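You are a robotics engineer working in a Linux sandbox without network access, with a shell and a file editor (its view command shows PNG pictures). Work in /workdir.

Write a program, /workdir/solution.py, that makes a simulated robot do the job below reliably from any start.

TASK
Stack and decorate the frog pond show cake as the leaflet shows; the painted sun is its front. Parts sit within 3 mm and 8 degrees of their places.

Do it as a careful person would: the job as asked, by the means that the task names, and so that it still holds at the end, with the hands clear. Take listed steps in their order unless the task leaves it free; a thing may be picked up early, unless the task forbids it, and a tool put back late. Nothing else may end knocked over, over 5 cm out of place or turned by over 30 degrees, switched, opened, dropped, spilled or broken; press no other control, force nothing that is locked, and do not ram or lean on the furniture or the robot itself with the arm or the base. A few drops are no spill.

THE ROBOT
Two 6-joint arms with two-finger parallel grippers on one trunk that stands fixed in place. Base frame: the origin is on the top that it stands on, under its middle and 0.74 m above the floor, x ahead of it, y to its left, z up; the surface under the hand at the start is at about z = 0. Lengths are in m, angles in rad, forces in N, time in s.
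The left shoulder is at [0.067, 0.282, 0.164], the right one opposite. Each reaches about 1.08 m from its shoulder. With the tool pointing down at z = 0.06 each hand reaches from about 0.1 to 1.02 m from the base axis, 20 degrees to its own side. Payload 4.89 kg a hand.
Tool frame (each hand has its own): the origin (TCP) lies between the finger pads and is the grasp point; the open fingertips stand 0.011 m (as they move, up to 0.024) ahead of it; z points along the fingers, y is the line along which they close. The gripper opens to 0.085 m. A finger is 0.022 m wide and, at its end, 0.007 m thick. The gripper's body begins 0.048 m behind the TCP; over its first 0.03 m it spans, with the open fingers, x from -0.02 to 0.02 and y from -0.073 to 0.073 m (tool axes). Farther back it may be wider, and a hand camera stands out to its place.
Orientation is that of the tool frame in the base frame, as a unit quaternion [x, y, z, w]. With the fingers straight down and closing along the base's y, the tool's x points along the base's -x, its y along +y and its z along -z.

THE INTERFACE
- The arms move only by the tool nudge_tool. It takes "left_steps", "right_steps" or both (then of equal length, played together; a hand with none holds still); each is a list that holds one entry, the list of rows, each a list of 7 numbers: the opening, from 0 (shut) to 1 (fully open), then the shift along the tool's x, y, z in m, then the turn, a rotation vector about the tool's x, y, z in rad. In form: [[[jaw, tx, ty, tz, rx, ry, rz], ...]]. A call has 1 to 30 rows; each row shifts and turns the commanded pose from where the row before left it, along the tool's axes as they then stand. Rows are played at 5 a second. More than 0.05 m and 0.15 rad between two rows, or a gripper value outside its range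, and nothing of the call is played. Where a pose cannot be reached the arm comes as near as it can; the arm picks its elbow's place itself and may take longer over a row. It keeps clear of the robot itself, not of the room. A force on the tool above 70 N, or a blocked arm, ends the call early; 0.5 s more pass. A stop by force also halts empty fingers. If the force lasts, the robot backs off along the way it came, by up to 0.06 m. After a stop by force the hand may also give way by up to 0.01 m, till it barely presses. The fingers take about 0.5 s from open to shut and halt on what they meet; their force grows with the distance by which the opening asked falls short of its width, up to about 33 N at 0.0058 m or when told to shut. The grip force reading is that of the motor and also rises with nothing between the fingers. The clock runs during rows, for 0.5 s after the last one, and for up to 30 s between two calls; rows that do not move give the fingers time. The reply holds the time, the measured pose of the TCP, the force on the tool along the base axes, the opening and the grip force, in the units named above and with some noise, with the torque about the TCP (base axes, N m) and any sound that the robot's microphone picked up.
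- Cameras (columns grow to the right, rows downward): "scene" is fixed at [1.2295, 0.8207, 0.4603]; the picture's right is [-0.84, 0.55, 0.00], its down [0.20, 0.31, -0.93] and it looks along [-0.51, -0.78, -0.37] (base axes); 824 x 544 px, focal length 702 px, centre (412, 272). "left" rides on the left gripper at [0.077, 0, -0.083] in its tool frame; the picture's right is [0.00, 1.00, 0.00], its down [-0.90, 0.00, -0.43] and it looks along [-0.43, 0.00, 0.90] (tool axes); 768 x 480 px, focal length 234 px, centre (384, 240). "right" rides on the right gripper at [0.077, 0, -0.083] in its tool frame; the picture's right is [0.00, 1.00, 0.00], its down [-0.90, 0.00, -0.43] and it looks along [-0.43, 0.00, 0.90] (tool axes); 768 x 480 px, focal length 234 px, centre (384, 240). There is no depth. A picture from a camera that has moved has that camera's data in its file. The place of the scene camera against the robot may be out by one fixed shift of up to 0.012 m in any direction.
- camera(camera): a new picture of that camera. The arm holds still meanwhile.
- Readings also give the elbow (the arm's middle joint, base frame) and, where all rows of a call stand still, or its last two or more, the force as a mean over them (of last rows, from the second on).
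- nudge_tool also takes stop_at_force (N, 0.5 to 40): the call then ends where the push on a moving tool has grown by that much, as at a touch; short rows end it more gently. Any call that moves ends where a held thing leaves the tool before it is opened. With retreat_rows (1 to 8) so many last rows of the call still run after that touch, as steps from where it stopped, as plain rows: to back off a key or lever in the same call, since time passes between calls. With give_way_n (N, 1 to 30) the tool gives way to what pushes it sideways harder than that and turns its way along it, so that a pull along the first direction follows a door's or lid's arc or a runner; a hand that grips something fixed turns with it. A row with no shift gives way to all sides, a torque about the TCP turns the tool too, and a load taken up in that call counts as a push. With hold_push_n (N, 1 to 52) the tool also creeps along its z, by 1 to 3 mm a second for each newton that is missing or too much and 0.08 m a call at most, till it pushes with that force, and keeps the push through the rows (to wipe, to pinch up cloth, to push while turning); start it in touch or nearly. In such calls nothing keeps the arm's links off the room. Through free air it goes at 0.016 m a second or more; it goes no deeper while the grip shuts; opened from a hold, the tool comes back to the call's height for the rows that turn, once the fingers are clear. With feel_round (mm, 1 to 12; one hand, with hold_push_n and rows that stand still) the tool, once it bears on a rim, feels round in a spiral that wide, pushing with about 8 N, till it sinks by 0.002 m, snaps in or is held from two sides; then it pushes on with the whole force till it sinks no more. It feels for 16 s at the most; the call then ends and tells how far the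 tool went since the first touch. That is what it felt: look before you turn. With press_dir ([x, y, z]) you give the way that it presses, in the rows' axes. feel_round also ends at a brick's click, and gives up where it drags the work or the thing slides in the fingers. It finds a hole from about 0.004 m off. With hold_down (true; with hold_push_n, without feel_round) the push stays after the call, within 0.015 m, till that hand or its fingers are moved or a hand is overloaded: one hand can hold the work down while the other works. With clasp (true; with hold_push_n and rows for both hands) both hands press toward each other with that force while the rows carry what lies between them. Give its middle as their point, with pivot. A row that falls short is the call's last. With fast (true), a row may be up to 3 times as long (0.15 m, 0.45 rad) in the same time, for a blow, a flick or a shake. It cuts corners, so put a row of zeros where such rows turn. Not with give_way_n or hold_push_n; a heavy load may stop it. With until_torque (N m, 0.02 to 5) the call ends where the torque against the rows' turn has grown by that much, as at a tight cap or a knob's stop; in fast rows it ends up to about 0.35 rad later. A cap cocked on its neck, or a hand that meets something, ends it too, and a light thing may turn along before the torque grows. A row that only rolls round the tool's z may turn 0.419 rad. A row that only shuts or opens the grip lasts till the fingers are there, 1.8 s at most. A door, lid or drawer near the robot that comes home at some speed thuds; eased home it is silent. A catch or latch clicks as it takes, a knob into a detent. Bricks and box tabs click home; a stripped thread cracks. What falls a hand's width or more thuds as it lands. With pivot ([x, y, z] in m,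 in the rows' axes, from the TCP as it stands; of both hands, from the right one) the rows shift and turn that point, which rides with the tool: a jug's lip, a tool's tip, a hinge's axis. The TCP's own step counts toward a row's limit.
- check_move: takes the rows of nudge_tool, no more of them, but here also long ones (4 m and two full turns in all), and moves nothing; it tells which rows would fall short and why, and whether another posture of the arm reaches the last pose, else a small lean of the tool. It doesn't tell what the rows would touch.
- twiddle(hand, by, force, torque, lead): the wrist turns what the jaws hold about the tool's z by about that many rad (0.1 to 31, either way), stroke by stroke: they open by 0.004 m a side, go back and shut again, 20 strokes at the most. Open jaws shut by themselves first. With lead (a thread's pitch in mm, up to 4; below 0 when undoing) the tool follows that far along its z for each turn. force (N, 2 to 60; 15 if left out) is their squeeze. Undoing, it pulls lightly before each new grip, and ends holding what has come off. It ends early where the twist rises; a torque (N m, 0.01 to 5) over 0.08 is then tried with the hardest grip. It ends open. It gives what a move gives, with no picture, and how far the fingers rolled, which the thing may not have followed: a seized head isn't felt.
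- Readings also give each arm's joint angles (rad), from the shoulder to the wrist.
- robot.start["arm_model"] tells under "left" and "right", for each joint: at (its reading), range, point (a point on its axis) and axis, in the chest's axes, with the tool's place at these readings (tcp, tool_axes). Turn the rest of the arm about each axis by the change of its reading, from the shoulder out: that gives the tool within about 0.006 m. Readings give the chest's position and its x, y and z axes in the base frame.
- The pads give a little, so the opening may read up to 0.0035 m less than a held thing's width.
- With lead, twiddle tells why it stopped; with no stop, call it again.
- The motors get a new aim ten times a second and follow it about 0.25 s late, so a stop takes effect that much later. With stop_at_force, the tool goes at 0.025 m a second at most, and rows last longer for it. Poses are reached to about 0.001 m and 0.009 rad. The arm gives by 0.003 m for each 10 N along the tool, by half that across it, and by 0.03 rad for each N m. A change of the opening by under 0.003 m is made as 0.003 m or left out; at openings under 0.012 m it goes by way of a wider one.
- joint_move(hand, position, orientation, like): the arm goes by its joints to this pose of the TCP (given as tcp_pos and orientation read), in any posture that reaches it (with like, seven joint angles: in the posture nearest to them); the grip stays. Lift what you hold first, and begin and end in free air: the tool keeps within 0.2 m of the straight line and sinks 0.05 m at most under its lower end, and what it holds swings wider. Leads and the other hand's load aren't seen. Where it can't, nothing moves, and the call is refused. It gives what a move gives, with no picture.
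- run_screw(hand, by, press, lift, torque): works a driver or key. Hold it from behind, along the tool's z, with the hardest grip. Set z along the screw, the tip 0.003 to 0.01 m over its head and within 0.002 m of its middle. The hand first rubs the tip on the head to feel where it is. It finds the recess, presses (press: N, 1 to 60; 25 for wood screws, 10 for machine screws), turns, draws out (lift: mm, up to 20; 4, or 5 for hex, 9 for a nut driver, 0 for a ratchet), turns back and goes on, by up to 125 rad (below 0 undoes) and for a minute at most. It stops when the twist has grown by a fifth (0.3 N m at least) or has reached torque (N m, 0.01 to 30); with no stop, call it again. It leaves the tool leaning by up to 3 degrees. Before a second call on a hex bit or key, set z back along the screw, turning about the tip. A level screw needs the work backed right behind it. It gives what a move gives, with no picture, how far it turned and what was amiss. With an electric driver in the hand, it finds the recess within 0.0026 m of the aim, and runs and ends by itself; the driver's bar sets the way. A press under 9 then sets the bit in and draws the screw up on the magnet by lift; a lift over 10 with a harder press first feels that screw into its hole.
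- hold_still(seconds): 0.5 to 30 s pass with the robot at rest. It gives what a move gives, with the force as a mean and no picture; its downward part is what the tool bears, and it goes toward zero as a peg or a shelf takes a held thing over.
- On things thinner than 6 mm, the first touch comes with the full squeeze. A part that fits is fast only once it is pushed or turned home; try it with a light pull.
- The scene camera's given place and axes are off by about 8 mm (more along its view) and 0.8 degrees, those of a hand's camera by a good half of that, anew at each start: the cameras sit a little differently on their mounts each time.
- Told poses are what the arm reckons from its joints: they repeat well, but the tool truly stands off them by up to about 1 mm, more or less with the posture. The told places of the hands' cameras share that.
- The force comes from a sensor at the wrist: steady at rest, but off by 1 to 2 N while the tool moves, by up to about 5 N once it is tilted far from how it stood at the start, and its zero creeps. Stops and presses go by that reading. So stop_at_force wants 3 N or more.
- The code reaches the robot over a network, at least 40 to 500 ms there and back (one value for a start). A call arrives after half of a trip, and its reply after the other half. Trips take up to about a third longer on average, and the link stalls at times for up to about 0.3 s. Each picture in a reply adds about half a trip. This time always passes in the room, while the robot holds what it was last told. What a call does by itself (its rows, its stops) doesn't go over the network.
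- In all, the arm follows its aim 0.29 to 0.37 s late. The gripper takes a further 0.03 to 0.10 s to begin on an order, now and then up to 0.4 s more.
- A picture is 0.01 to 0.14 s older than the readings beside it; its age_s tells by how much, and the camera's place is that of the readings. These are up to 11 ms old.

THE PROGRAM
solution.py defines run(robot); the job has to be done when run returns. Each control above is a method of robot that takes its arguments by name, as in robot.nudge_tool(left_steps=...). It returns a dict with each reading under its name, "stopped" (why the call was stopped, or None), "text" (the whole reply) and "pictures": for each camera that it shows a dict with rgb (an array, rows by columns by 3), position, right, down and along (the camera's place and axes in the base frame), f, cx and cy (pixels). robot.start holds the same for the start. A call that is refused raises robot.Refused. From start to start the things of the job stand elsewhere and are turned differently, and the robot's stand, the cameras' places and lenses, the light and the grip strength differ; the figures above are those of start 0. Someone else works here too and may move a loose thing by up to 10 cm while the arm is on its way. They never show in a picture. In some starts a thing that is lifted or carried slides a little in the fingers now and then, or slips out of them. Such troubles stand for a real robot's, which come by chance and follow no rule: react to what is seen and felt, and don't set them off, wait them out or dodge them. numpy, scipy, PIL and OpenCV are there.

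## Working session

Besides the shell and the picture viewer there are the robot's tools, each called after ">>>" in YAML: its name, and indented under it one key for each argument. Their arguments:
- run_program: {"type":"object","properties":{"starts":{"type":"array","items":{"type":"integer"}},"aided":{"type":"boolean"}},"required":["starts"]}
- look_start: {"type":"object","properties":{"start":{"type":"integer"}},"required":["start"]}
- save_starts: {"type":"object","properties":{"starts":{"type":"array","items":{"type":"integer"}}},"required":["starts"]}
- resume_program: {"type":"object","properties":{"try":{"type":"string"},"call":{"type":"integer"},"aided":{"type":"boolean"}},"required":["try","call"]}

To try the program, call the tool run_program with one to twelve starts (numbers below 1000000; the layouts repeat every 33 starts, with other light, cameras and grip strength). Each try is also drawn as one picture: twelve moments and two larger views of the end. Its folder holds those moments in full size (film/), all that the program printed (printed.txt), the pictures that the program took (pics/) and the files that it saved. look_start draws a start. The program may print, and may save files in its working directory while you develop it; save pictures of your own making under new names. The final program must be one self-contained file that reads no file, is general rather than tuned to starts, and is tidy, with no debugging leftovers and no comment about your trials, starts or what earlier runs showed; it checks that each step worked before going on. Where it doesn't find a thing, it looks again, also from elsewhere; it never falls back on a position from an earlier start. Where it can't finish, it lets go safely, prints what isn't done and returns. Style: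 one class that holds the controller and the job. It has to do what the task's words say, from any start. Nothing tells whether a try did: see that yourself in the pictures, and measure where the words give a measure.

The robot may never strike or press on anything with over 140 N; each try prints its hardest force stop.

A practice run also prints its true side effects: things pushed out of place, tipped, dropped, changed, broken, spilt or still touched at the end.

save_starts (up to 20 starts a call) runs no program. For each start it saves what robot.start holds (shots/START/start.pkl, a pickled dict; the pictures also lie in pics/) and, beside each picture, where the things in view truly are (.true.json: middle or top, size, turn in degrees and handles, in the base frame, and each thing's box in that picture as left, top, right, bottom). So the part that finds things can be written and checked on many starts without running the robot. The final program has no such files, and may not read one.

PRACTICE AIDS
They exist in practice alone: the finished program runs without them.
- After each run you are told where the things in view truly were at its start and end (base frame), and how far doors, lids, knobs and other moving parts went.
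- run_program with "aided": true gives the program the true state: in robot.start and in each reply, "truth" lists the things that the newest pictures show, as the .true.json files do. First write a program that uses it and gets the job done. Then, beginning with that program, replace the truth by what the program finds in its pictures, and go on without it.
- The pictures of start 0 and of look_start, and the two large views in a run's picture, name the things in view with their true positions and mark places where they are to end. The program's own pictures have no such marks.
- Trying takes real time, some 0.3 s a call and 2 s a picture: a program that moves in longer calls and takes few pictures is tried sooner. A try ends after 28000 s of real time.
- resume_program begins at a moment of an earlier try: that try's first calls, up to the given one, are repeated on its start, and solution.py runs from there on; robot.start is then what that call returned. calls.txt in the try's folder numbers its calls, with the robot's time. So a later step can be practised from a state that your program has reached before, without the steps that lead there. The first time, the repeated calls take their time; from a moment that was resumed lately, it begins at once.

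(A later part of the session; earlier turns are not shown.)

```bash
cd /workdir; cat runs/009_start0/notes.txt
```

```text
PICK 33-44 pic16 right pillar [ 813.5 -270.3   -0. ] 0.0 sc 0.85 lean 0 gap 20.4 Fz -0.3
  grip pic17 [0.2 0.8 0.1] [-0.1  0.   0. ] sc 0.89
  aim True [ 0.2  0.2 -0.1]
    -1:-0.7/-0.2/0.1 1:1.1/-0.2/0.2 3:2.6/1.0/0.6 5:5.3/0.5/1.0 8:8.4/-0.1/0.6 11:11.4/-0.2/0.3 16:16.6/0.4/1.5 18:17.6/0.9/1.3 20:17.6/4.2/0.8 22:17.7/7.7/1.0
PICK 63-75 pic20 right pillar [ 906.3 -188.1   -0. ] 0.0 sc 0.8 lean 15 gap 19.2 Fz 0.5
  grip pic21 [ 0.9  0.5 -0. ] [-0.1  0.4 -0. ] sc 0.91
  aim True [ 0.2 -0.5  0. ]
    -1:-0.5/0.3/0.0 1:1.2/0.4/0.4 3:2.1/2.7/1.7 5:5.0/0.5/1.4 8:7.6/0.8/2.4 11:10.7/1.2/3.5 16:15.8/1.0/1.9 18:17.2/2.5/0.9 20:17.2/6.2/0.5
PICK 93-105 pic24 right pillar [ 601.9 -120.     0. ] 0.0 sc 0.95 lean 0 gap 20.4 Fz -0.4
  grip pic25 [0.3 0.6 0.1] [-0. -0.  0.] sc 0.94
  aim True [-0.2  0.3  0. ]
    -1:-0.7/0.1/0.2 1:1.4/0.2/0.3 3:3.1/0.4/0.3 5:5.3/0.3/0.3 8:8.3/0.0/0.3 11:11.3/-0.1/0.2
PICK 120-132 pic28 right pillar [ 923.2 -111.3   -0.1] 0.0 sc 0.77 lean 15 gap 19.7 Fz 0.2
  grip pic29 [ 1.5  1.4 -0.1] [-0.2  0.7  0. ] sc 0.87
  aim True [ 0.1 -0.1 -0. ]
    -1:-1.0/0.5/0.3 1:1.1/0.1/0.6 3:2.7/0.3/0.8 5:5.0/0.4/0.8 8:7.8/0.3/0.6 11:11.0/0.5/0.7 16:11.7/7.2/0.4
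PICK 148-160 pic32 left lily pad [935.2 180.7   0.5] 0.0 sc 0.96 lean 15 gap 30.0 Fz -0.6
  grip pic33 [ 0.2 -0.1  0. ] [ 0.   0.1 -0. ] sc 0.98
  aim True [-0.1 -0.1  0.4]
    -1:-0.9/0.1/0.3 1:0.9/-0.1/0.6 3:3.0/0.6/2.3 5:5.0/0.9/1.3 8:8.2/0.9/0.5 11:11.1/0.8/0.5 14:14.2/0.7/0.6 16:15.9/0.2/1.6 18:17.0/2.4/0.7 20:17.0/6.7/0.4
PICK 179-191 pic36 left lily pad [928.9 272.6  -0.1] 0.0 sc 0.98 lean 0 gap 30.5 Fz -0.6
  grip pic37 [-0.7  0.2 -0.1] [-0.  -0.1 -0. ] sc 0.99
  aim True [-0.1  0.2 -0.1]
    -1:-1.2/0.2/0.6 1:1.1/-0.2/1.0 3:2.8/1.2/1.0 5:5.0/-0.4/0.7 8:8.2/-0.2/0.5 11:11.0/-0.5/0.6 14:14.3/-0.4/0.2 16:16.3/0.5/3.3 18:17.9/0.9/0.7 20:18.0/4.0/0.9 22:18.1/8.0/2.1
PICK 211-223 pic40 left lily pad [645.3 478.    0.1] 0.0 sc 0.97 lean 0 gap 30.0 Fz -0.4
  grip pic41 [-0.7  0.2 -0.2] [ 0.  -0.2 -0. ] sc 0.97
  aim True [ 0.1 -0.  -0. ]
    -1:-1.0/0.1/0.3 1:1.0/0.4/0.8 3:2.3/1.8/1.5 5:4.4/1.0/1.6 8:7.7/1.8/2.5
PICK 237-250 pic44 right water lily [925.2 -50.5   0.2] 0.0 sc 0.71 lean 30 gap 28.1 Fz 0.6
  grip pic45 [-0.9  0.3 -0.2] [ 0.1  0.1 -0. ] sc 0.54
  aim True [-0.1 -0.2 -0. ]
    -1:-2.0/0.0/0.1 1:-0.7/1.8/0.2 3:-0.6/6.2/0.5 5:-0.6/9.6/1.1 8:-0.5/14.6/2.1
PICK 264-277 pic48 left water lily [919.6 351.3  -0.1] 0.0 sc 0.77 lean 0 gap 28.1 Fz -0.1
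  grip pic49 [-1.4  0.7 -0.1] [ 0.  -0.2 -0. ] sc 0.73
  aim True [-0.1  0.2 -0. ]
    -1:-0.4/-0.3/0.5 1:1.6/-0.1/0.8 3:3.9/-0.2/1.2 5:5.5/-0.5/1.2 8:8.8/0.1/1.0 11:12.0/0.4/0.4 14:14.6/-0.1/1.0 16:16.7/0.6/0.6 18:18.2/1.9/0.8 20:18.3/5.1/1.3 22:18.3/9.0/2.6
PICK 297-309 pic52 left water lily [550.  349.8   0. ] 0.0 sc 0.76 lean 0 gap 27.6 Fz -0.4
  grip pic53 [-0.9  0.6  0. ] [ 0.1 -0.  -0. ] sc 0.63
  aim True [ 0.1 -0.1 -0. ]
    -1:-1.2/-0.0/0.1 1:1.2/0.2/0.8 3:2.4/1.6/1.7 5:3.1/3.6/3.5 8:7.6/1.6/3.7
PICK 323-334 pic56 left bulrush [661.4 252.9   9. ] 0.0 sc 0.75 lean 0 gap 12.5 Fz 0.0
  grip pic57 [ 0.2 -0.   0.2] [ 0.  -0.3 -0. ] sc 0.54
  aim True [-0.1 -0.3  0. ]
    -1:-0.8/0.4/0.5 1:1.0/0.4/0.5 3:3.2/0.0/0.2 5:5.2/0.5/0.5 8:8.1/0.2/1.2 11:10.9/0.1/0.4 14:14.0/-0.0/0.4 16:16.3/0.1/0.1 18:16.4/3.7/0.9 20:16.4/7.3/1.7
PICK 353-365 pic60 left bulrush [661.5 315.    9. ] 0.0 sc 0.72 lean 0 gap 12.5 Fz 0.3
  grip pic61 [-0.4  0.4  0. ] [-0.1 -0.3 -0. ] sc 0.44
  aim True [-0.   0.4 -0. ]
    -1:-1.1/-0.2/0.8 1:0.5/1.2/2.0 3:2.7/0.6/2.7 5:4.8/0.9/2.1 8:7.6/0.9/3.3 11:10.9/1.0/2.2 14:14.0/0.6/1.0 16:16.2/0.3/1.1 18:16.3/3.8/1.8 20:16.3/7.4/3.1
PICK 384-396 pic64 left bulrush [661.6 377.3   9. ] 0.0 sc 0.7 lean 0 gap 12.5 Fz 0.0
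  grip pic65 [0.3 0.6 0.1] [-0.1 -0.4 -0. ] sc 0.54
  aim True [ 0.4 -0.5  0. ]
    -1:-1.1/0.4/1.0 1:0.9/0.2/1.1 3:3.2/0.3/1.1 5:5.2/-0.1/0.7 8:8.3/-0.5/0.3
PICK 410-422 pic68 right middle tier [ 646.9 -321.7   -3.5] 0.0 sc 0.91 lean 0 gap 12.0 Fz -1.7
  grip pic69 [ 0.5 -0.1  0.2] [ 0.1  0.6 -0. ] sc 0.87
  aim True [0. 0. 0.]
    -1:-1.0/-0.1/0.1 1:1.1/-0.2/0.1 3:3.3/-0.1/0.1 5:4.7/0.1/0.4 8:7.4/1.2/0.4 10:8.2/4.6/0.8 12:8.2/7.5/1.5
PICK 437-449 pic72 right small tier [ 832.8 -337.8    0.6] 0.0 sc 0.91 lean 15 gap 53.5 Fz -1.1
  grip pic73 [ 0.4 -0.  -0.1] [-0.   0.3 -0. ] sc 0.96
  aim True [-0.6  0.7 -0.1]
    -1:-1.5/0.2/0.3 1:0.3/1.3/0.6 3:2.5/0.6/0.5 5:4.6/0.6/0.4 8:7.6/0.3/0.4 11:9.9/0.5/0.3 15:14.1/0.6/0.4 19:18.5/0.3/0.4 23:22.9/0.6/0.5 26:25.3/0.5/0.3 28:27.5/0.7/0.2 30:27.6/4.2/0.1 32:27.6/7.8/0.2
PICK 471-484 pic76 left frog [606.9 273.7   0.2] 0.0 sc 0.87 lean 0 gap 35.3 Fz 0.2
  grip pic77 [-0.3 -1.2 -0.4] [-0.5  0.3 -0. ] sc 0.88
  aim True [ 1.   0.5 -0. ]
    -1:-1.7/-0.5/0.7 1:0.6/-0.6/0.6 3:2.6/-0.8/0.2 5:4.8/-0.2/0.6 8:8.0/-0.4/0.6 10:9.9/-0.5/0.4 12:11.9/-0.5/0.8 14:12.0/2.8/0.4 16:12.1/4.6/0.6 18:12.1/8.0/0.9
PICK 503-515 pic80 right candle [ 842.1 -213.3   24.3] 0.0 sc 0.87 lean 0 gap 10.1 Fz -0.1
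  grip pic81 [ 1.1 -0.2  0.3] [-0.  -0.2  0. ] sc 0.27
  aim True [ 1.4 -0.3  0. ]
    -1:-1.8/0.6/0.4 1:0.1/1.2/0.5 3:1.7/1.8/0.7 5:2.5/2.2/0.4 8:5.5/3.2/0.2 11:8.0/3.9/0.2 14:13.7/-0.1/0.5 16:13.7/2.1/1.0 18:13.8/5.2/0.7 20:15.6/6.4/0.9
PICK 534-546 pic84 right candle [ 790.2 -206.8   13.3] 2.1 sc 0.91 lean 0 gap 10.1 Fz -0.6
  grip pic85 [ 1.6 -0.   0.4] [ 0.  -0.3 -0. ] sc 0.03
  aim True [-0.4 -0.9 -0. ]
    -1:-1.0/-0.2/0.2 1:-0.2/2.4/0.6 3:-0.2/5.6/1.0 5:-0.1/9.2/1.5 8:-0.0/14.5/2.3
PICK 560-572 pic88 left candle [ 794.2 -151.7   13.6] 2.2 sc 0.82 lean 45 gap 10.1 Fz 0.1
Traceback (most recent call last):
  File "solution.py", line 1560, in run
    main(b)
    ~~~~^^^
  File "solution.py", line 1595, in main
    b.survey(); b.build()
                ~~~~~~~^^
  File "solution.py", line 1528, in build
    self.fill([site_for(CANDLE, middle, MIDDLE_TOP, hole, CANDLE_HOLES) for hole in CANDLE_HOLES])
    ~~~~~~~~~^^^^^^^^^^^^^^^^^^^^^^^^^^^^^^^^^^^^^^^^^^^^^^^^^^^^^^^^^^^^^^^^^^^^^^^^^^^^^^^^^^^^^
  File "solution.py", line 1514, in fill
    site = self.put(hand, sites)
  File "solution.py", line 1472, in put
    self.travel(hand, over)
    ~~~~~~~~~~~^^^^^^^^^^^^
  File "solution.py", line 1100, in travel
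    self.follow(hand, goal)
    ~~~~~~~~~~~^^^^^^^^^^^^
  File "solution.py", line 1105, in follow
    raise Setback(f"the {hand} hand has no clear way")
<run_path>.Setback: the left hand has no clear way

cpu 139 sim 1175.8 calls 572 pics 90
```

```bash
cd /workdir/dev; ls -la . src; wc -l src/*.py; cat src/00_head.py src/10_geom.py
```

```text
.:
total 155936
drwxr-xr-x 3 agent agent      4096 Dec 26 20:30 .
drwxr-xr-x 9 agent agent      4096 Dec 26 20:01 ..
-rw-r--r-- 1 agent agent      2166 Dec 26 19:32 ba.py
-rw-r--r-- 1 agent agent       184 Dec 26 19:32 calL0.npy
-rw-r--r-- 1 agent agent     73757 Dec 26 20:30 core.py
-rw-r--r-- 1 agent agent      2447 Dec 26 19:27 e1.py
-rw-r--r-- 1 agent agent      1483 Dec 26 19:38 e2.py
-rw-r--r-- 1 agent agent 159498695 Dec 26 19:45 fixed.pkl
-rw-r--r-- 1 agent agent      3197 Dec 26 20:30 hooks.py
-rw-r--r-- 1 agent agent       910 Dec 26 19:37 kin.py
-rw-r--r-- 1 agent agent      3254 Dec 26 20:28 lg.py
-rw-r--r-- 1 agent agent        83 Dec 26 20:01 m1.py
-rw-r--r-- 1 agent agent      2677 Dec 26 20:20 m2.py
-rw-r--r-- 1 agent agent       861 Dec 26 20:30 m3.py
-rw-r--r-- 1 agent agent      2140 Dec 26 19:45 meas.py
-rw-r--r-- 1 agent agent       163 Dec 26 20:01 mk.sh
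-rw-r--r-- 1 agent agent        45 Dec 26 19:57 mkcore.sh
-rw-r--r-- 1 agent agent       893 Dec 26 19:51 mkview.py
drwxr-xr-x 2 agent agent      4096 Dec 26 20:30 src
-rw-r--r-- 1 agent agent       373 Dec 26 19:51 t0.py
-rw-r--r-- 1 agent agent      2069 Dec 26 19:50 t1.py
-rw-r--r-- 1 agent agent      2355 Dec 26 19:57 t2.py
-rw-r--r-- 1 agent agent      1795 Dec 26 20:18 t3.py
-rw-r--r-- 1 agent agent      2577 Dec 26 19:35 vu.py
-rw-r--r-- 1 agent agent      2022 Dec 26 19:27 xlib.py

src:
total 104
drwxr-xr-x 2 agent agent  4096 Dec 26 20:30 .
drwxr-xr-x 3 agent agent  4096 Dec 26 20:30 ..
-rw-r--r-- 1 agent agent   662 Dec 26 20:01 00_head.py
-rw-r--r-- 1 agent agent  4470 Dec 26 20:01 10_geom.py
-rw-r--r-- 1 agent agent  6839 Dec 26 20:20 20_robot.py
-rw-r--r-- 1 agent agent  8862 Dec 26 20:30 30_models.py
-rw-r--r-- 1 agent agent 11358 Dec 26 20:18 40_vision.py
-rw-r--r-- 1 agent agent 10299 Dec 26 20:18 50_parts.py
-rw-r--r-- 1 agent agent 10546 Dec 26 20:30 60_motion.py
-rw-r--r-- 1 agent agent  6279 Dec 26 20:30 70_survey.py
-rw-r--r-- 1 agent agent  4603 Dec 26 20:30 75_watch.py
-rw-r--r-- 1 agent agent  9839 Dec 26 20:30 80_job.py
   22 src/00_head.py
  127 src/10_geom.py
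  145 src/20_robot.py
  179 src/30_models.py
  245 src/40_vision.py
  195 src/50_parts.py
  221 src/60_motion.py
  120 src/70_survey.py
   86 src/75_watch.py
  188 src/80_job.py
 1528 total
"""Stacks and decorates the frog pond show cake.

Each hand camera is first calibrated on the holes in the cake. Parts are found by fitting
drawn models to colour mattes, and every move is checked against a model of the table.
A part's frame has its origin at the tip of its peg and its z axis pointing up the part.
"""
from functools import lru_cache
from types import SimpleNamespace as Record

import cv2
import numpy as np
from scipy import ndimage
from scipy.optimize import least_squares
from scipy.spatial.transform import Rotation

MM = 0.001
X, Y, Z = np.eye(3)
HANDS = {"left": 1, "right": -1}
OTHER = {"left": "right", "right": "left"}
OPEN = 0.085


# ---------------------------------------------------------------- geometry

def unit(v):
    return v / np.linalg.norm(v)


def turn(vector):
    """Matrix of a rotation vector."""
    return cv2.Rodrigues(np.asarray(vector, float))[0]


def turn_of(matrix):
    """Rotation vector of a matrix."""
    return Rotation.from_matrix(matrix).as_rotvec()


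def angle_between(u, v):
    return np.arctan2(np.linalg.norm(np.cross(u, v)), u @ v)


def swing(u, v):
    """The least rotation that takes direction u to direction v."""
    axis = np.cross(u, v)
    if np.linalg.norm(axis) < 1e-9:
        axis = np.cross(u, X if abs(u[0]) < 0.9 else Y)
    return turn(unit(axis) * angle_between(u, v))


def pose(position=(0, 0, 0), rotation=np.eye(3)):
    matrix = np.eye(4)
    matrix[:3, :3], matrix[:3, 3] = rotation, position
    return matrix


def inverse(frame):
    return pose(-frame[:3, :3].T @ frame[:3, 3], frame[:3, :3].T)


def carry(frame, points):
    """Points given in a frame, in the frame's parent."""
    return np.asarray(points) @ frame[:3, :3].T + frame[:3, 3]


def shifted(frame, shift):
    return pose(frame[:3, 3] + shift, frame[:3, :3])


def backed(frame, distance):
    """A tool pose drawn back along its own axis."""
    return shifted(frame, -distance * frame[:3, 2])


def heading(frame):
    return np.arctan2(frame[1, 0], frame[0, 0])


def level(angle):
    """The level direction at this angle from x."""
    return np.array([np.cos(angle), np.sin(angle), 0.0])


def pointing_down(yaw):
    return turn(Z * yaw) @ np.diag([-1.0, 1.0, -1.0])


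def line(start, end, step=0.045, turn_step=0.135):
    """Poses on the straight way from one pose to another, without the first."""
    spin = turn_of(start[:3, :3].T @ end[:3, :3])
    way = end[:3, 3] - start[:3, 3]
    count = 1 + int(max(np.linalg.norm(way) / step, np.linalg.norm(spin) / turn_step))
    return [pose(start[:3, 3] + way * t, start[:3, :3] @ turn(spin * t))
            for t in np.arange(1, count + 1) / count]


def ring(radius, height, count=24):
    angles = np.arange(count) * 2 * np.pi / count
    return np.stack([radius * np.cos(angles), radius * np.sin(angles), np.full(count, height)], 1)


def solid(frame, half, colours=()):
    """A box (three half sizes) or an upright cylinder (radius, half height) about a frame."""
    return Record(frame=frame, half=np.array(half, float), colours=colours, reach=np.linalg.norm(half))


def distance_to(body, points):
    """Signed distance of points from a solid."""
    local = (points - body.frame[:3, 3]) @ body.frame[:3, :3]
    if len(body.half) == 2:
        local = np.stack([np.hypot(local[..., 0], local[..., 1]), local[..., 2]], -1)
    out = np.abs(local) - body.half
    return np.linalg.norm(np.maximum(out, 0), axis=-1) + np.minimum(out.max(-1), 0)


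def entry(body, origin, rays, margin):
    """How far along rays they enter a solid that is grown by a margin; infinite where they miss."""
    start = (origin - body.frame[:3, 3]) @ body.frame[:3, :3]
    local = rays @ body.frame[:3, :3] + 1e-12
    half = body.half + margin
    flat = slice(2, 3) if len(half) == 2 else slice(0, 3)
    middle, depth = -start[flat] / local[:, flat], half[flat.start - 3:] / np.abs(local[:, flat])
    near, far = (middle - depth).max(1), (middle + depth).min(1)
    if len(half) == 2:
        square = (local[:, :2] ** 2).sum(1)
        middle = -local[:, :2] @ start[:2] / square
        depth = np.sqrt(np.maximum(middle ** 2 - (start[:2] @ start[:2] - half[0] ** 2) / square, 0))
        near, far = np.maximum(near, middle - depth), np.minimum(far, middle + depth)
    return np.where((0 < near) & (near < far), near, np.inf)


def clearances(balls, bodies, cap):
    """Distances of balls (x, y, z, radius) from those solids that are nearer than a cap, and the cap."""
    points, radii = balls[:, :3], balls[:, 3]
    middles = np.array([body.frame[:3, 3] for body in bodies])
    apart = np.linalg.norm(middles - np.clip(middles, points.min(0), points.max(0)), axis=1)
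    limit = cap + radii.max()
    return np.minimum([cap] + [(distance_to(body, points) - radii).min()
                               for body, distance in zip(bodies, apart) if distance < body.reach + limit], cap)


def balls_at(frame, balls):
    return np.column_stack([carry(frame, balls[:, :3]), balls[:, 3]])


def chain(start, end, radius, count):
    return np.column_stack([np.linspace(start, end, count), np.full(count, radius)])
```

```bash
cd /workdir/dev; cat src/20_robot.py src/30_models.py
```

```text
# ---------------------------------------------------------------- the arms' shape

SHOULDER = np.array([0.06, 0.42, 0.164])
UPPER_ARM, FOREARM, WRIST_SIDE, WRIST_LINK, TOOL_LENGTH = 0.425, 0.392, 0.134, 0.1, 0.242
CAMERA_IN_TOOL = np.array([0.077, 0.0, -0.083])
BEST_SIGHT = np.array([-0.26, 0.0, 0.966])
ARM_CLEARANCE = 0.012


def joints_for(hand, tool, slack=False):
    """Elbow-up posture for a tool pose, or None.

    It is given as the arm's bearing, the upper arm's lean, the elbow's bend,
    the wrist's pitch, its turn to the side and its roll.
    """
    side, along = HANDS[hand], tool[:3, 2]
    wrist = tool[:3, 3] - TOOL_LENGTH * along - SHOULDER * (1, side, 1)
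    radius = np.hypot(wrist[0], wrist[1])
    if radius < (0.15 if slack else 0.25):
        return None
    bearing = np.arctan2(wrist[1], wrist[0]) + side * np.arcsin(WRIST_SIDE / radius)
    ahead, across = level(bearing), level(bearing + np.pi / 2)
    sideways = np.arcsin(np.clip(along @ across, -1, 1))
    pitch = np.arctan2(-along @ ahead, -along[2])
    link = ahead * np.cos(pitch) - Z * np.sin(pitch)
    out, up = (wrist - WRIST_LINK * link) @ ahead, (wrist - WRIST_LINK * link)[2]
    cosine = (out ** 2 + up ** 2 - UPPER_ARM ** 2 - FOREARM ** 2) / (2 * UPPER_ARM * FOREARM)
    if not slack and not -0.9 < cosine < 0.95:
        return None
    bend = np.arccos(np.clip(cosine, -1, 1))
    lean = np.arctan2(out, up) - np.arctan2(FOREARM * np.sin(bend), UPPER_ARM + FOREARM * cosine)
    roll = np.arctan2(tool[:3, 1] @ link, -tool[:3, 0] @ link)
    joints = np.array([bearing, lean, bend, pitch, sideways, roll])
    return joints if slack or within_limits(joints) else None


def within_limits(joints, slack=False):
    _, lean, bend, pitch, sideways, roll = joints
    more = 0.04 * slack
    return abs(roll) < 2.85 + more and abs(sideways) < 1.2 + more and -0.3 - more < lean + bend - pitch < 3.9 + more


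def strain(joints):
    """A cost for postures that are stretched, leaning or twisted."""
    _, _, bend, pitch, sideways, roll = joints
    return 0.3 * (pitch ** 2 + sideways ** 2) + 0.02 * roll ** 2 + 2 * max(0.7 - bend, 0) ** 2


def arm_at(hand, joints):
    """The tool's pose in a posture, and balls that fill the arm."""
    bearing, lean, bend, pitch, sideways, roll = joints
    side = HANDS[hand]
    ahead, across = level(bearing), level(bearing + np.pi / 2)
    inward = -side * across
    shoulder = SHOULDER * (1, side, 1)
    elbow = shoulder + UPPER_ARM * (ahead * np.sin(lean) + Z * np.cos(lean))
    cuff = elbow + FOREARM * (ahead * np.sin(lean + bend) + Z * np.cos(lean + bend))
    link = ahead * np.cos(pitch) - Z * np.sin(pitch)
    along = np.cos(sideways) * (-Z * np.cos(pitch) - ahead * np.sin(pitch)) + np.sin(sideways) * across
    knuckle = cuff + WRIST_SIDE * inward
    wrist = knuckle + WRIST_LINK * link
    across_tool = np.cross(link, along)
    x_axis = -link * np.cos(roll) + across_tool * np.sin(roll)
    tool = pose(wrist + TOOL_LENGTH * along, np.column_stack([x_axis, np.cross(along, x_axis), along]))
    doubt = 0.003 / np.clip(bend, 0.2, 1)
    balls = np.vstack([
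        chain(shoulder + 0.138 * inward, elbow + 0.138 * inward, 0.047 + doubt, 22),
        chain(elbow + 0.027 * inward, elbow + 0.147 * inward, 0.06 + doubt, 5),
        chain(elbow + 0.007 * inward, cuff + 0.007 * inward, 0.042, 14),
        chain(cuff - 0.013 * inward, knuckle, 0.043, 6),
        chain(knuckle - 0.015 * link, wrist, 0.043, 5),
        chain(wrist - 0.02 * along, wrist + 0.115 * along, 0.043, 7)])
    return tool, balls


def arm_solids(hand, joints):
    """Coarse solids round an arm and its gripper."""
    tool, balls = arm_at(hand, joints)
    return [solid(pose(ball[:3]), (ball[3], ball[3]), ALL_COLOURS) for ball in balls[::3]] + [
        solid(tool @ pose((0.018, 0, -0.05)), (0.078, 0.075, 0.075), ALL_COLOURS)]


def raised(hand, joints, height):
    """A posture leant back at the shoulder till the tool is about that high."""
    _, lean, bend, *_ = joints
    lever = UPPER_ARM * np.sin(lean) + FOREARM * np.sin(lean + bend)
    return joints - np.eye(6)[1] * np.clip((height - arm_at(hand, joints)[0][2, 3]) / max(lever, 0.25), 0, 0.7)


def joint_path(postures):
    """Closely spaced postures along straight stretches between some."""
    for start, end in zip(postures, postures[1:]):
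        count = int(np.ceil(np.linalg.norm((end - start) * (0.8, 0.8, 0.5, 0.3, 0.3, 0.2)) / 0.013))
        yield from np.linspace(start, end, count + 1)[1:]


def thinned(start, poses):
    """Those of closely spaced poses that make full rows."""
    kept = [start]
    for this, following in zip(poses, poses[1:]):
        if len(line(kept[-1], following)) > 1:
            kept.append(this)
    return kept[1:] + poses[-1:]


def tip_reach(gap):
    """How far the fingertips stand ahead of the TCP at an opening."""
    return np.sqrt(0.0575 ** 2 - (gap / 2 - 0.0057) ** 2) - 0.033


def gripper_blocks(gap):
    """The gripper as sheared blocks: x range, front and rear (y, y, z), point spacing, margin."""
    inner, tip = gap / 2 / MM, tip_reach(gap) / MM
    crank = np.array([62, -np.interp(gap, (0, 0.035, OPEN), (64, 73, 88))])
    fingers = [
        ((-11, 11), (inner, inner + 7.5, tip), (inner, inner + 7.5, tip - 37), 5, 0),
        ((-9, 9), (inner + 7.5, inner + 12, tip - 6), (inner + 7.5, inner + 13, tip - 37), 6, 0),
        ((-14, 14), (inner, inner + 14, tip - 37), (inner, inner + 32, tip - 46), 7, 1),
        ((-17, 17), (inner, inner + 32, tip - 46), (7, crank[0] + 6, crank[1]), 10, 1)]
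    blocks = fingers + [(x, (-a[0], -a[1], a[2]), (-b[0], -b[1], b[2]), step, margin)
                        for x, a, b, step, margin in fingers]
    return blocks + [
        ((-20, 20), (-24, 24, -48), (-44, 44, -90), 14, 1),
        ((-30, 30), (-30, 30, -100), (-30, 30, -125), 20, 4),
        ((-57, -33), (-19, 19, -83), (-19, 19, -125), 14, 3),
        ((62, 94), (-14, 14, -84), (-14, 14, -116), 16, 3)]


def block_points(block, dense):
    """Points over a gripper block's skin, or only its corners."""
    x, front, rear, step, _ = block
    sizes = x[1] - x[0], max(abs(front[1] - front[0]), abs(rear[1] - rear[0])), front[2] - rear[2]
    counts = [2 + int(size / step - 0.01) if dense else 2 for size in sizes]
    share = np.indices(counts).reshape(3, -1).T / (np.array(counts) - 1)
    u, v, w = share[np.any(share % 1 == 0, axis=1)].T
    near, far, depth = np.outer(front, 1 - w) + np.outer(rear, w)
    return np.column_stack([x[0] + u * (x[1] - x[0]), near + v * (far - near), depth]) * MM


@lru_cache(maxsize=None)
def gripper_balls(gap_mm):
    parts = [(block_points(block, True), block[4] * MM) for block in gripper_blocks(gap_mm * MM)]
    return np.vstack([np.column_stack([points, np.full(len(points), margin)]) for points, margin in parts])


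# ---------------------------------------------------------------- the things of the job

# A colour is a box in (log red/green, log blue/green, brightness), each taken against the
# table's pink, with the softness of its edges.
COLOURS = {
    "green": ((-9, -0.28), (-9, -0.22), (0.0, 9), 0.20),
    "magenta": ((0.17, 9), (-0.03, 9), (0.2, 9), 0.12),
    "white": ((-0.42, -0.055), (-0.13, 0.14), (0.0, 9), 0.06),
    "brown": ((0.17, 9), (-9, -0.08), (0.04, 0.75), 0.10),
    "teal": ((-9, -0.5), (-0.13, 0.12), (0.3, 9), 0.05),
    "yellow": ((-0.26, -0.02), (-9, -0.28), (0.4, 9), 0.05),
    "rose": ((0.075, 9), (-0.01, 9), (0.0, 9), 0.05),
    "pond": ((-9, -0.24), (-9, 9), (0.3, 9), 0.05),
    "wood": ((-0.06, 0.16), (-9, -0.17), (0.4, 9), 0.03),
    "table": ((-0.07, 0.09), (-0.07, 0.07), (0.3, 9), 0.02),
}
ALL_COLOURS = tuple(COLOURS)


def holes_round(radius, degrees, bore):
    return [(radius * np.cos(np.radians(d)), radius * np.sin(np.radians(d)), bore) for d in degrees]


# The cake's frame lies in its top, with y toward the bank and the sun at -y.
CAKE_TOP, CAKE_RADIUS, DRUM_RADIUS = 0.082, 0.096, 0.121
BANK = holes_round(0.068, range(38, 143, 26), 0.03)
PILLAR_HOLES = holes_round(0.0396, (45, 135, 225, 315), 0.0062)
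PAD_HOLES = holes_round(0.077, (0, 216, 288), 0.0032)
LILY_HOLES = holes_round(0.077, (180, 252, 324), 0.0032)
BULRUSH_HOLES = holes_round(0.077, (90, 58, 122), 0.0032)
CAKE_HOLES = PILLAR_HOLES + PAD_HOLES + LILY_HOLES + BULRUSH_HOLES
CANDLE_HOLES = holes_round(0.040, (0, 90, 180, 270), 0.0032)
MIDDLE_TOP, SMALL_TOP = 0.065, 0.045
LEAFLET_SIZE, LEAFLET_LEAN = (0.424, 0.306), np.radians(30)
BOARDS = [
    Record(half=(0.119, 0.089), height=0.024,
           holes=[(x, y, 0.0032) for x in (-0.093, 0.031, 0.093) for y in (-0.062, 0, 0.062)]
           + [(-0.031, 0, 0.0062)]),
    Record(half=(0.104, 0.049), height=0.028,
           holes=[(x, y, 0.0062 if x < 0 else 0.0032)
                  for x in (-0.081, -0.027, 0.027, 0.081) for y in (-0.027, 0.027)])]


def turned(colour, *profile, share=1.0):
    """A convex turned shape from (radius, height) pairs in mm."""
    return np.vstack([ring(radius, height) for radius, height in profile]) * MM, colour, share


def egg(colour, middle, radii, share=1.0):
    """An ellipsoid, in mm."""
    ball = np.vstack([ring(np.cos(a), np.sin(a), 14) for a in np.linspace(-1.4, 1.4, 8)])
    return (ball * radii + middle) * MM, colour, share


def peg(radius, length):
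    return turned("white", (radius * 0.6, 0), (radius, 3.5), (radius, length))


SPINS = np.radians(np.arange(0, 360, 15))


def kind(name, colours, shapes, hull, **more):
    """A kind of part: its look, and its hull as cylinders (radius, from, to) in mm."""
    hull = np.array(hull) * MM
    points = np.vstack([shape[0] for shape in shapes])
    ends = np.cumsum([0] + [len(shape[0]) for shape in shapes])
    middle = Z * hull[:, 2].max() / 2
    skin = np.vstack([ring(radius, height, 8 + int(radius / MM)) for radius, low, high in hull
                      for height in np.linspace(low, high, 2 + int((high - low) / 0.008))])
    return Record(name=name, colours=colours, shapes=shapes, hull=hull, points=points, middle=middle,
                  balls=np.column_stack([skin, np.zeros(len(skin))]),
                  spans=[slice(*span) for span in zip(ends, ends[1:])],
                  middles=np.array([shape[0].mean(0) for shape in shapes]),
                  radius=np.linalg.norm(points - middle, axis=1).max(), height=hull[:, 2].max(),
                  **{"round": True, "likeness": 0.45, "doubt": 0.06, "squeeze": 0.0, "most_lean": 3, "spins": SPINS, **more})


PILLAR = kind(
    "pillar", ("white",),
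    [peg(6, 18), turned("white", (10.5, 18), (10.5, 22)), turned("white", (7.5, 22), (7.5, 56)),
     turned("white", (9.8, 56), (9.8, 68))],
    [(6, 0, 18), (10.5, 18, 22), (7.5, 22, 56), (10, 56, 68)], seen_at=36 * MM, lying=90,
    width=20.4 * MM, grip_at=62 * MM, depth=10 * MM, peg=18 * MM)
PAD = kind(
    "lily pad", ("green",),
    [peg(3, 16), turned("green", (10, 16), (14.8, 18), (15.3, 27))],
    [(3, 0, 16), (15.5, 16, 28)], seen_at=22 * MM, lying=57,
    width=30.6 * MM, grip_at=23 * MM, depth=4.5 * MM, peg=16 * MM)
LILY = kind(
    "water lily", ("magenta", "green"),
    [peg(3, 16), turned("green", (6.5, 16), (10.3, 21), (10, 22)),
     turned("magenta", (8, 22.5), (12.6, 25.5), (12.6, 27)),
     turned("magenta", (7, 27), (9, 32.5)), egg(None, (0, 0, 32), (5, 5, 1))],
    [(3, 0, 16), (14, 16, 35)], seen_at=26 * MM, lying=65,
    width=28 * MM, grip_at=25 * MM, depth=6 * MM, peg=16 * MM)
BULRUSH = kind(
    "bulrush", ("brown", "green"),
    [turned(None, (1.8, 0), (3, 3.5), (3, 16)), turned("green", (5.6, 16), (5.6, 18), (2.6, 24)),
     turned("green", (2.5, 24), (2.4, 52)), turned("brown", (3, 52), (6, 55), (6, 79), (3, 82)),
     turned("green", (1.2, 82), (0.7, 91))],
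    [(3, 0, 16), (6, 16, 22), (3, 22, 52), (6, 52, 82), (1.5, 82, 91)], seen_at=67 * MM, lying=90,
    likeness=0.33, width=12 * MM, grip_at=68 * MM, depth=12 * MM, peg=16 * MM)
CANDLE = kind(
    "candle", ("magenta",),
    [peg(3, 16), turned("white", (6.5, 16), (7, 20)), turned("magenta", (4.5, 20), (4.5, 57), (2, 59))],
    [(3, 0, 16), (7, 16, 21), (4.5, 21, 62)], seen_at=40 * MM, lying=92,
    width=9 * MM, grip_at=46 * MM, depth=10 * MM, peg=16 * MM)
FROG = kind(
    "frog", ("green",),
    [peg(6, 14), egg("green", (0, 2, 23), (15, 16, 11)), egg("green", (0, -5, 34), (13, 11, 8)),
     egg("green", (-7, -7, 43), (4.2, 4.2, 4.2)), egg("green", (7, -7, 43), (4.2, 4.2, 4.2)),
     egg("white", (-7, -9, 43.5), (3, 3, 3)), egg("white", (7, -9, 43.5), (3, 3, 3)),
     egg("green", (-13, 5, 17), (5, 9, 6)), egg("green", (13, 5, 17), (5, 9, 6)),
     egg("green", (-8, -13, 15), (4, 4, 3)), egg("green", (8, -13, 15), (4, 4, 3))],
    [(6, 0, 12), (19, 12, 34), (15, 34, 48)], seen_at=28 * MM, lying=75,
    width=32 * MM, grip_at=26 * MM, depth=8 * MM, peg=12 * MM, round=False, spins=(0, np.pi))
MIDDLE_TIER = kind(
    "middle tier", ("yellow",),
    [turned("white", (56, 10), (56, 15)), turned("yellow", (50, 15), (50, 62), share=0.5),
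     turned("white", (52, 62), (52, 64)), turned("yellow", (49, 64), (49, 65)),
     turned("white", (6, 65), (6, 93))],
    [(46, 0, 10), (56, 10, 18), (52, 18, 66), (6, 66, 93)], seen_at=60 * MM, lying=None,
    width=12 * MM, grip_at=80 * MM, depth=11 * MM, peg=10 * MM, doubt=1)
SMALL_TIER = kind(
    "small tier", ("rose",),
    [turned("white", (26.5, 0), (26.5, 3)), turned("rose", (24.5, 3), (24.5, 42.5)),
     turned("white", (26, 42.5), (26, 44)), turned("rose", (23, 44), (23, 45))],
    [(26.5, 0, 46)], seen_at=34 * MM, lying=90,
    width=50 * MM, grip_at=30 * MM, depth=10 * MM, peg=28 * MM, doubt=0.1)
STOCK = [(MIDDLE_TIER, 1), (SMALL_TIER, 1), (BULRUSH, 3), (CANDLE, 4), (PILLAR, 4),
         (LILY, 3), (PAD, 3), (FROG, 1)]


def hull_of(part_kind, frame):
    colours = {shape[1] for shape in part_kind.shapes if shape[1]}
    if colours & {"magenta", "rose"}:
        colours |= {"magenta", "rose"}
    colours.add("teal")
    return [solid(frame @ pose(Z * (low + high) / 2), (radius, (high - low) / 2), tuple(colours))
            for radius, low, high in part_kind.hull]


def grip_on(part_kind, lean, slide):
    """A part's frame in the tool's, when it is gripped leaning and slid along the pads."""
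    point = (slide, 0, tip_reach(part_kind.width) - part_kind.depth)
    return pose(point, turn(Y * lean) @ pointing_down(0)) @ pose(-Z * part_kind.grip_at)


def tidy(part_kind, frame):
    """A round part's frame, spun so that its y axis lies level."""
    axis = frame[:3, 2]
    if not part_kind.round or part_kind is MIDDLE_TIER:
        return frame
    yaw = np.arctan2(axis[1], axis[0]) if abs(axis[2]) < 0.9999 else 0.0
    return pose(frame[:3, 3], turn(Z * yaw) @ turn(Y * angle_between(Z, axis)))


def spun(frame, angle):
    return frame @ pose(rotation=turn(Z * angle))


GRIPS = sorted(((1.2 * lean ** 2 + 30 * abs(slide), lean, slide)
                for lean in np.radians(np.arange(-135, 136, 15)) for slide in (0, -0.006, 0.006)))


def site_for(part_kind, base, top, hole=(0, 0), pattern=(), plane=None, spins=SPINS):
    """A place for a part on a base. It enters at the height `top`; holes at the height `plane` show the way."""
    return Record(kind=part_kind, base=base, seat=pose((*hole[:2], top - part_kind.peg)), pattern=pattern,
                  plane=pose(Z * (top if plane is None else plane)), spins=spins, depth=part_kind.peg)


def seats_of(sites):
    """All frames that a part may take in some sites, each with its site."""
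    return [(site, spun(site.base.frame @ site.seat, spin)) for site in sites for spin in site.spins]


PECKS = [np.zeros(3)] + [point for radius, count in ((0.0016, 6), (0.003, 12)) for point in ring(radius, 0, count)]
```

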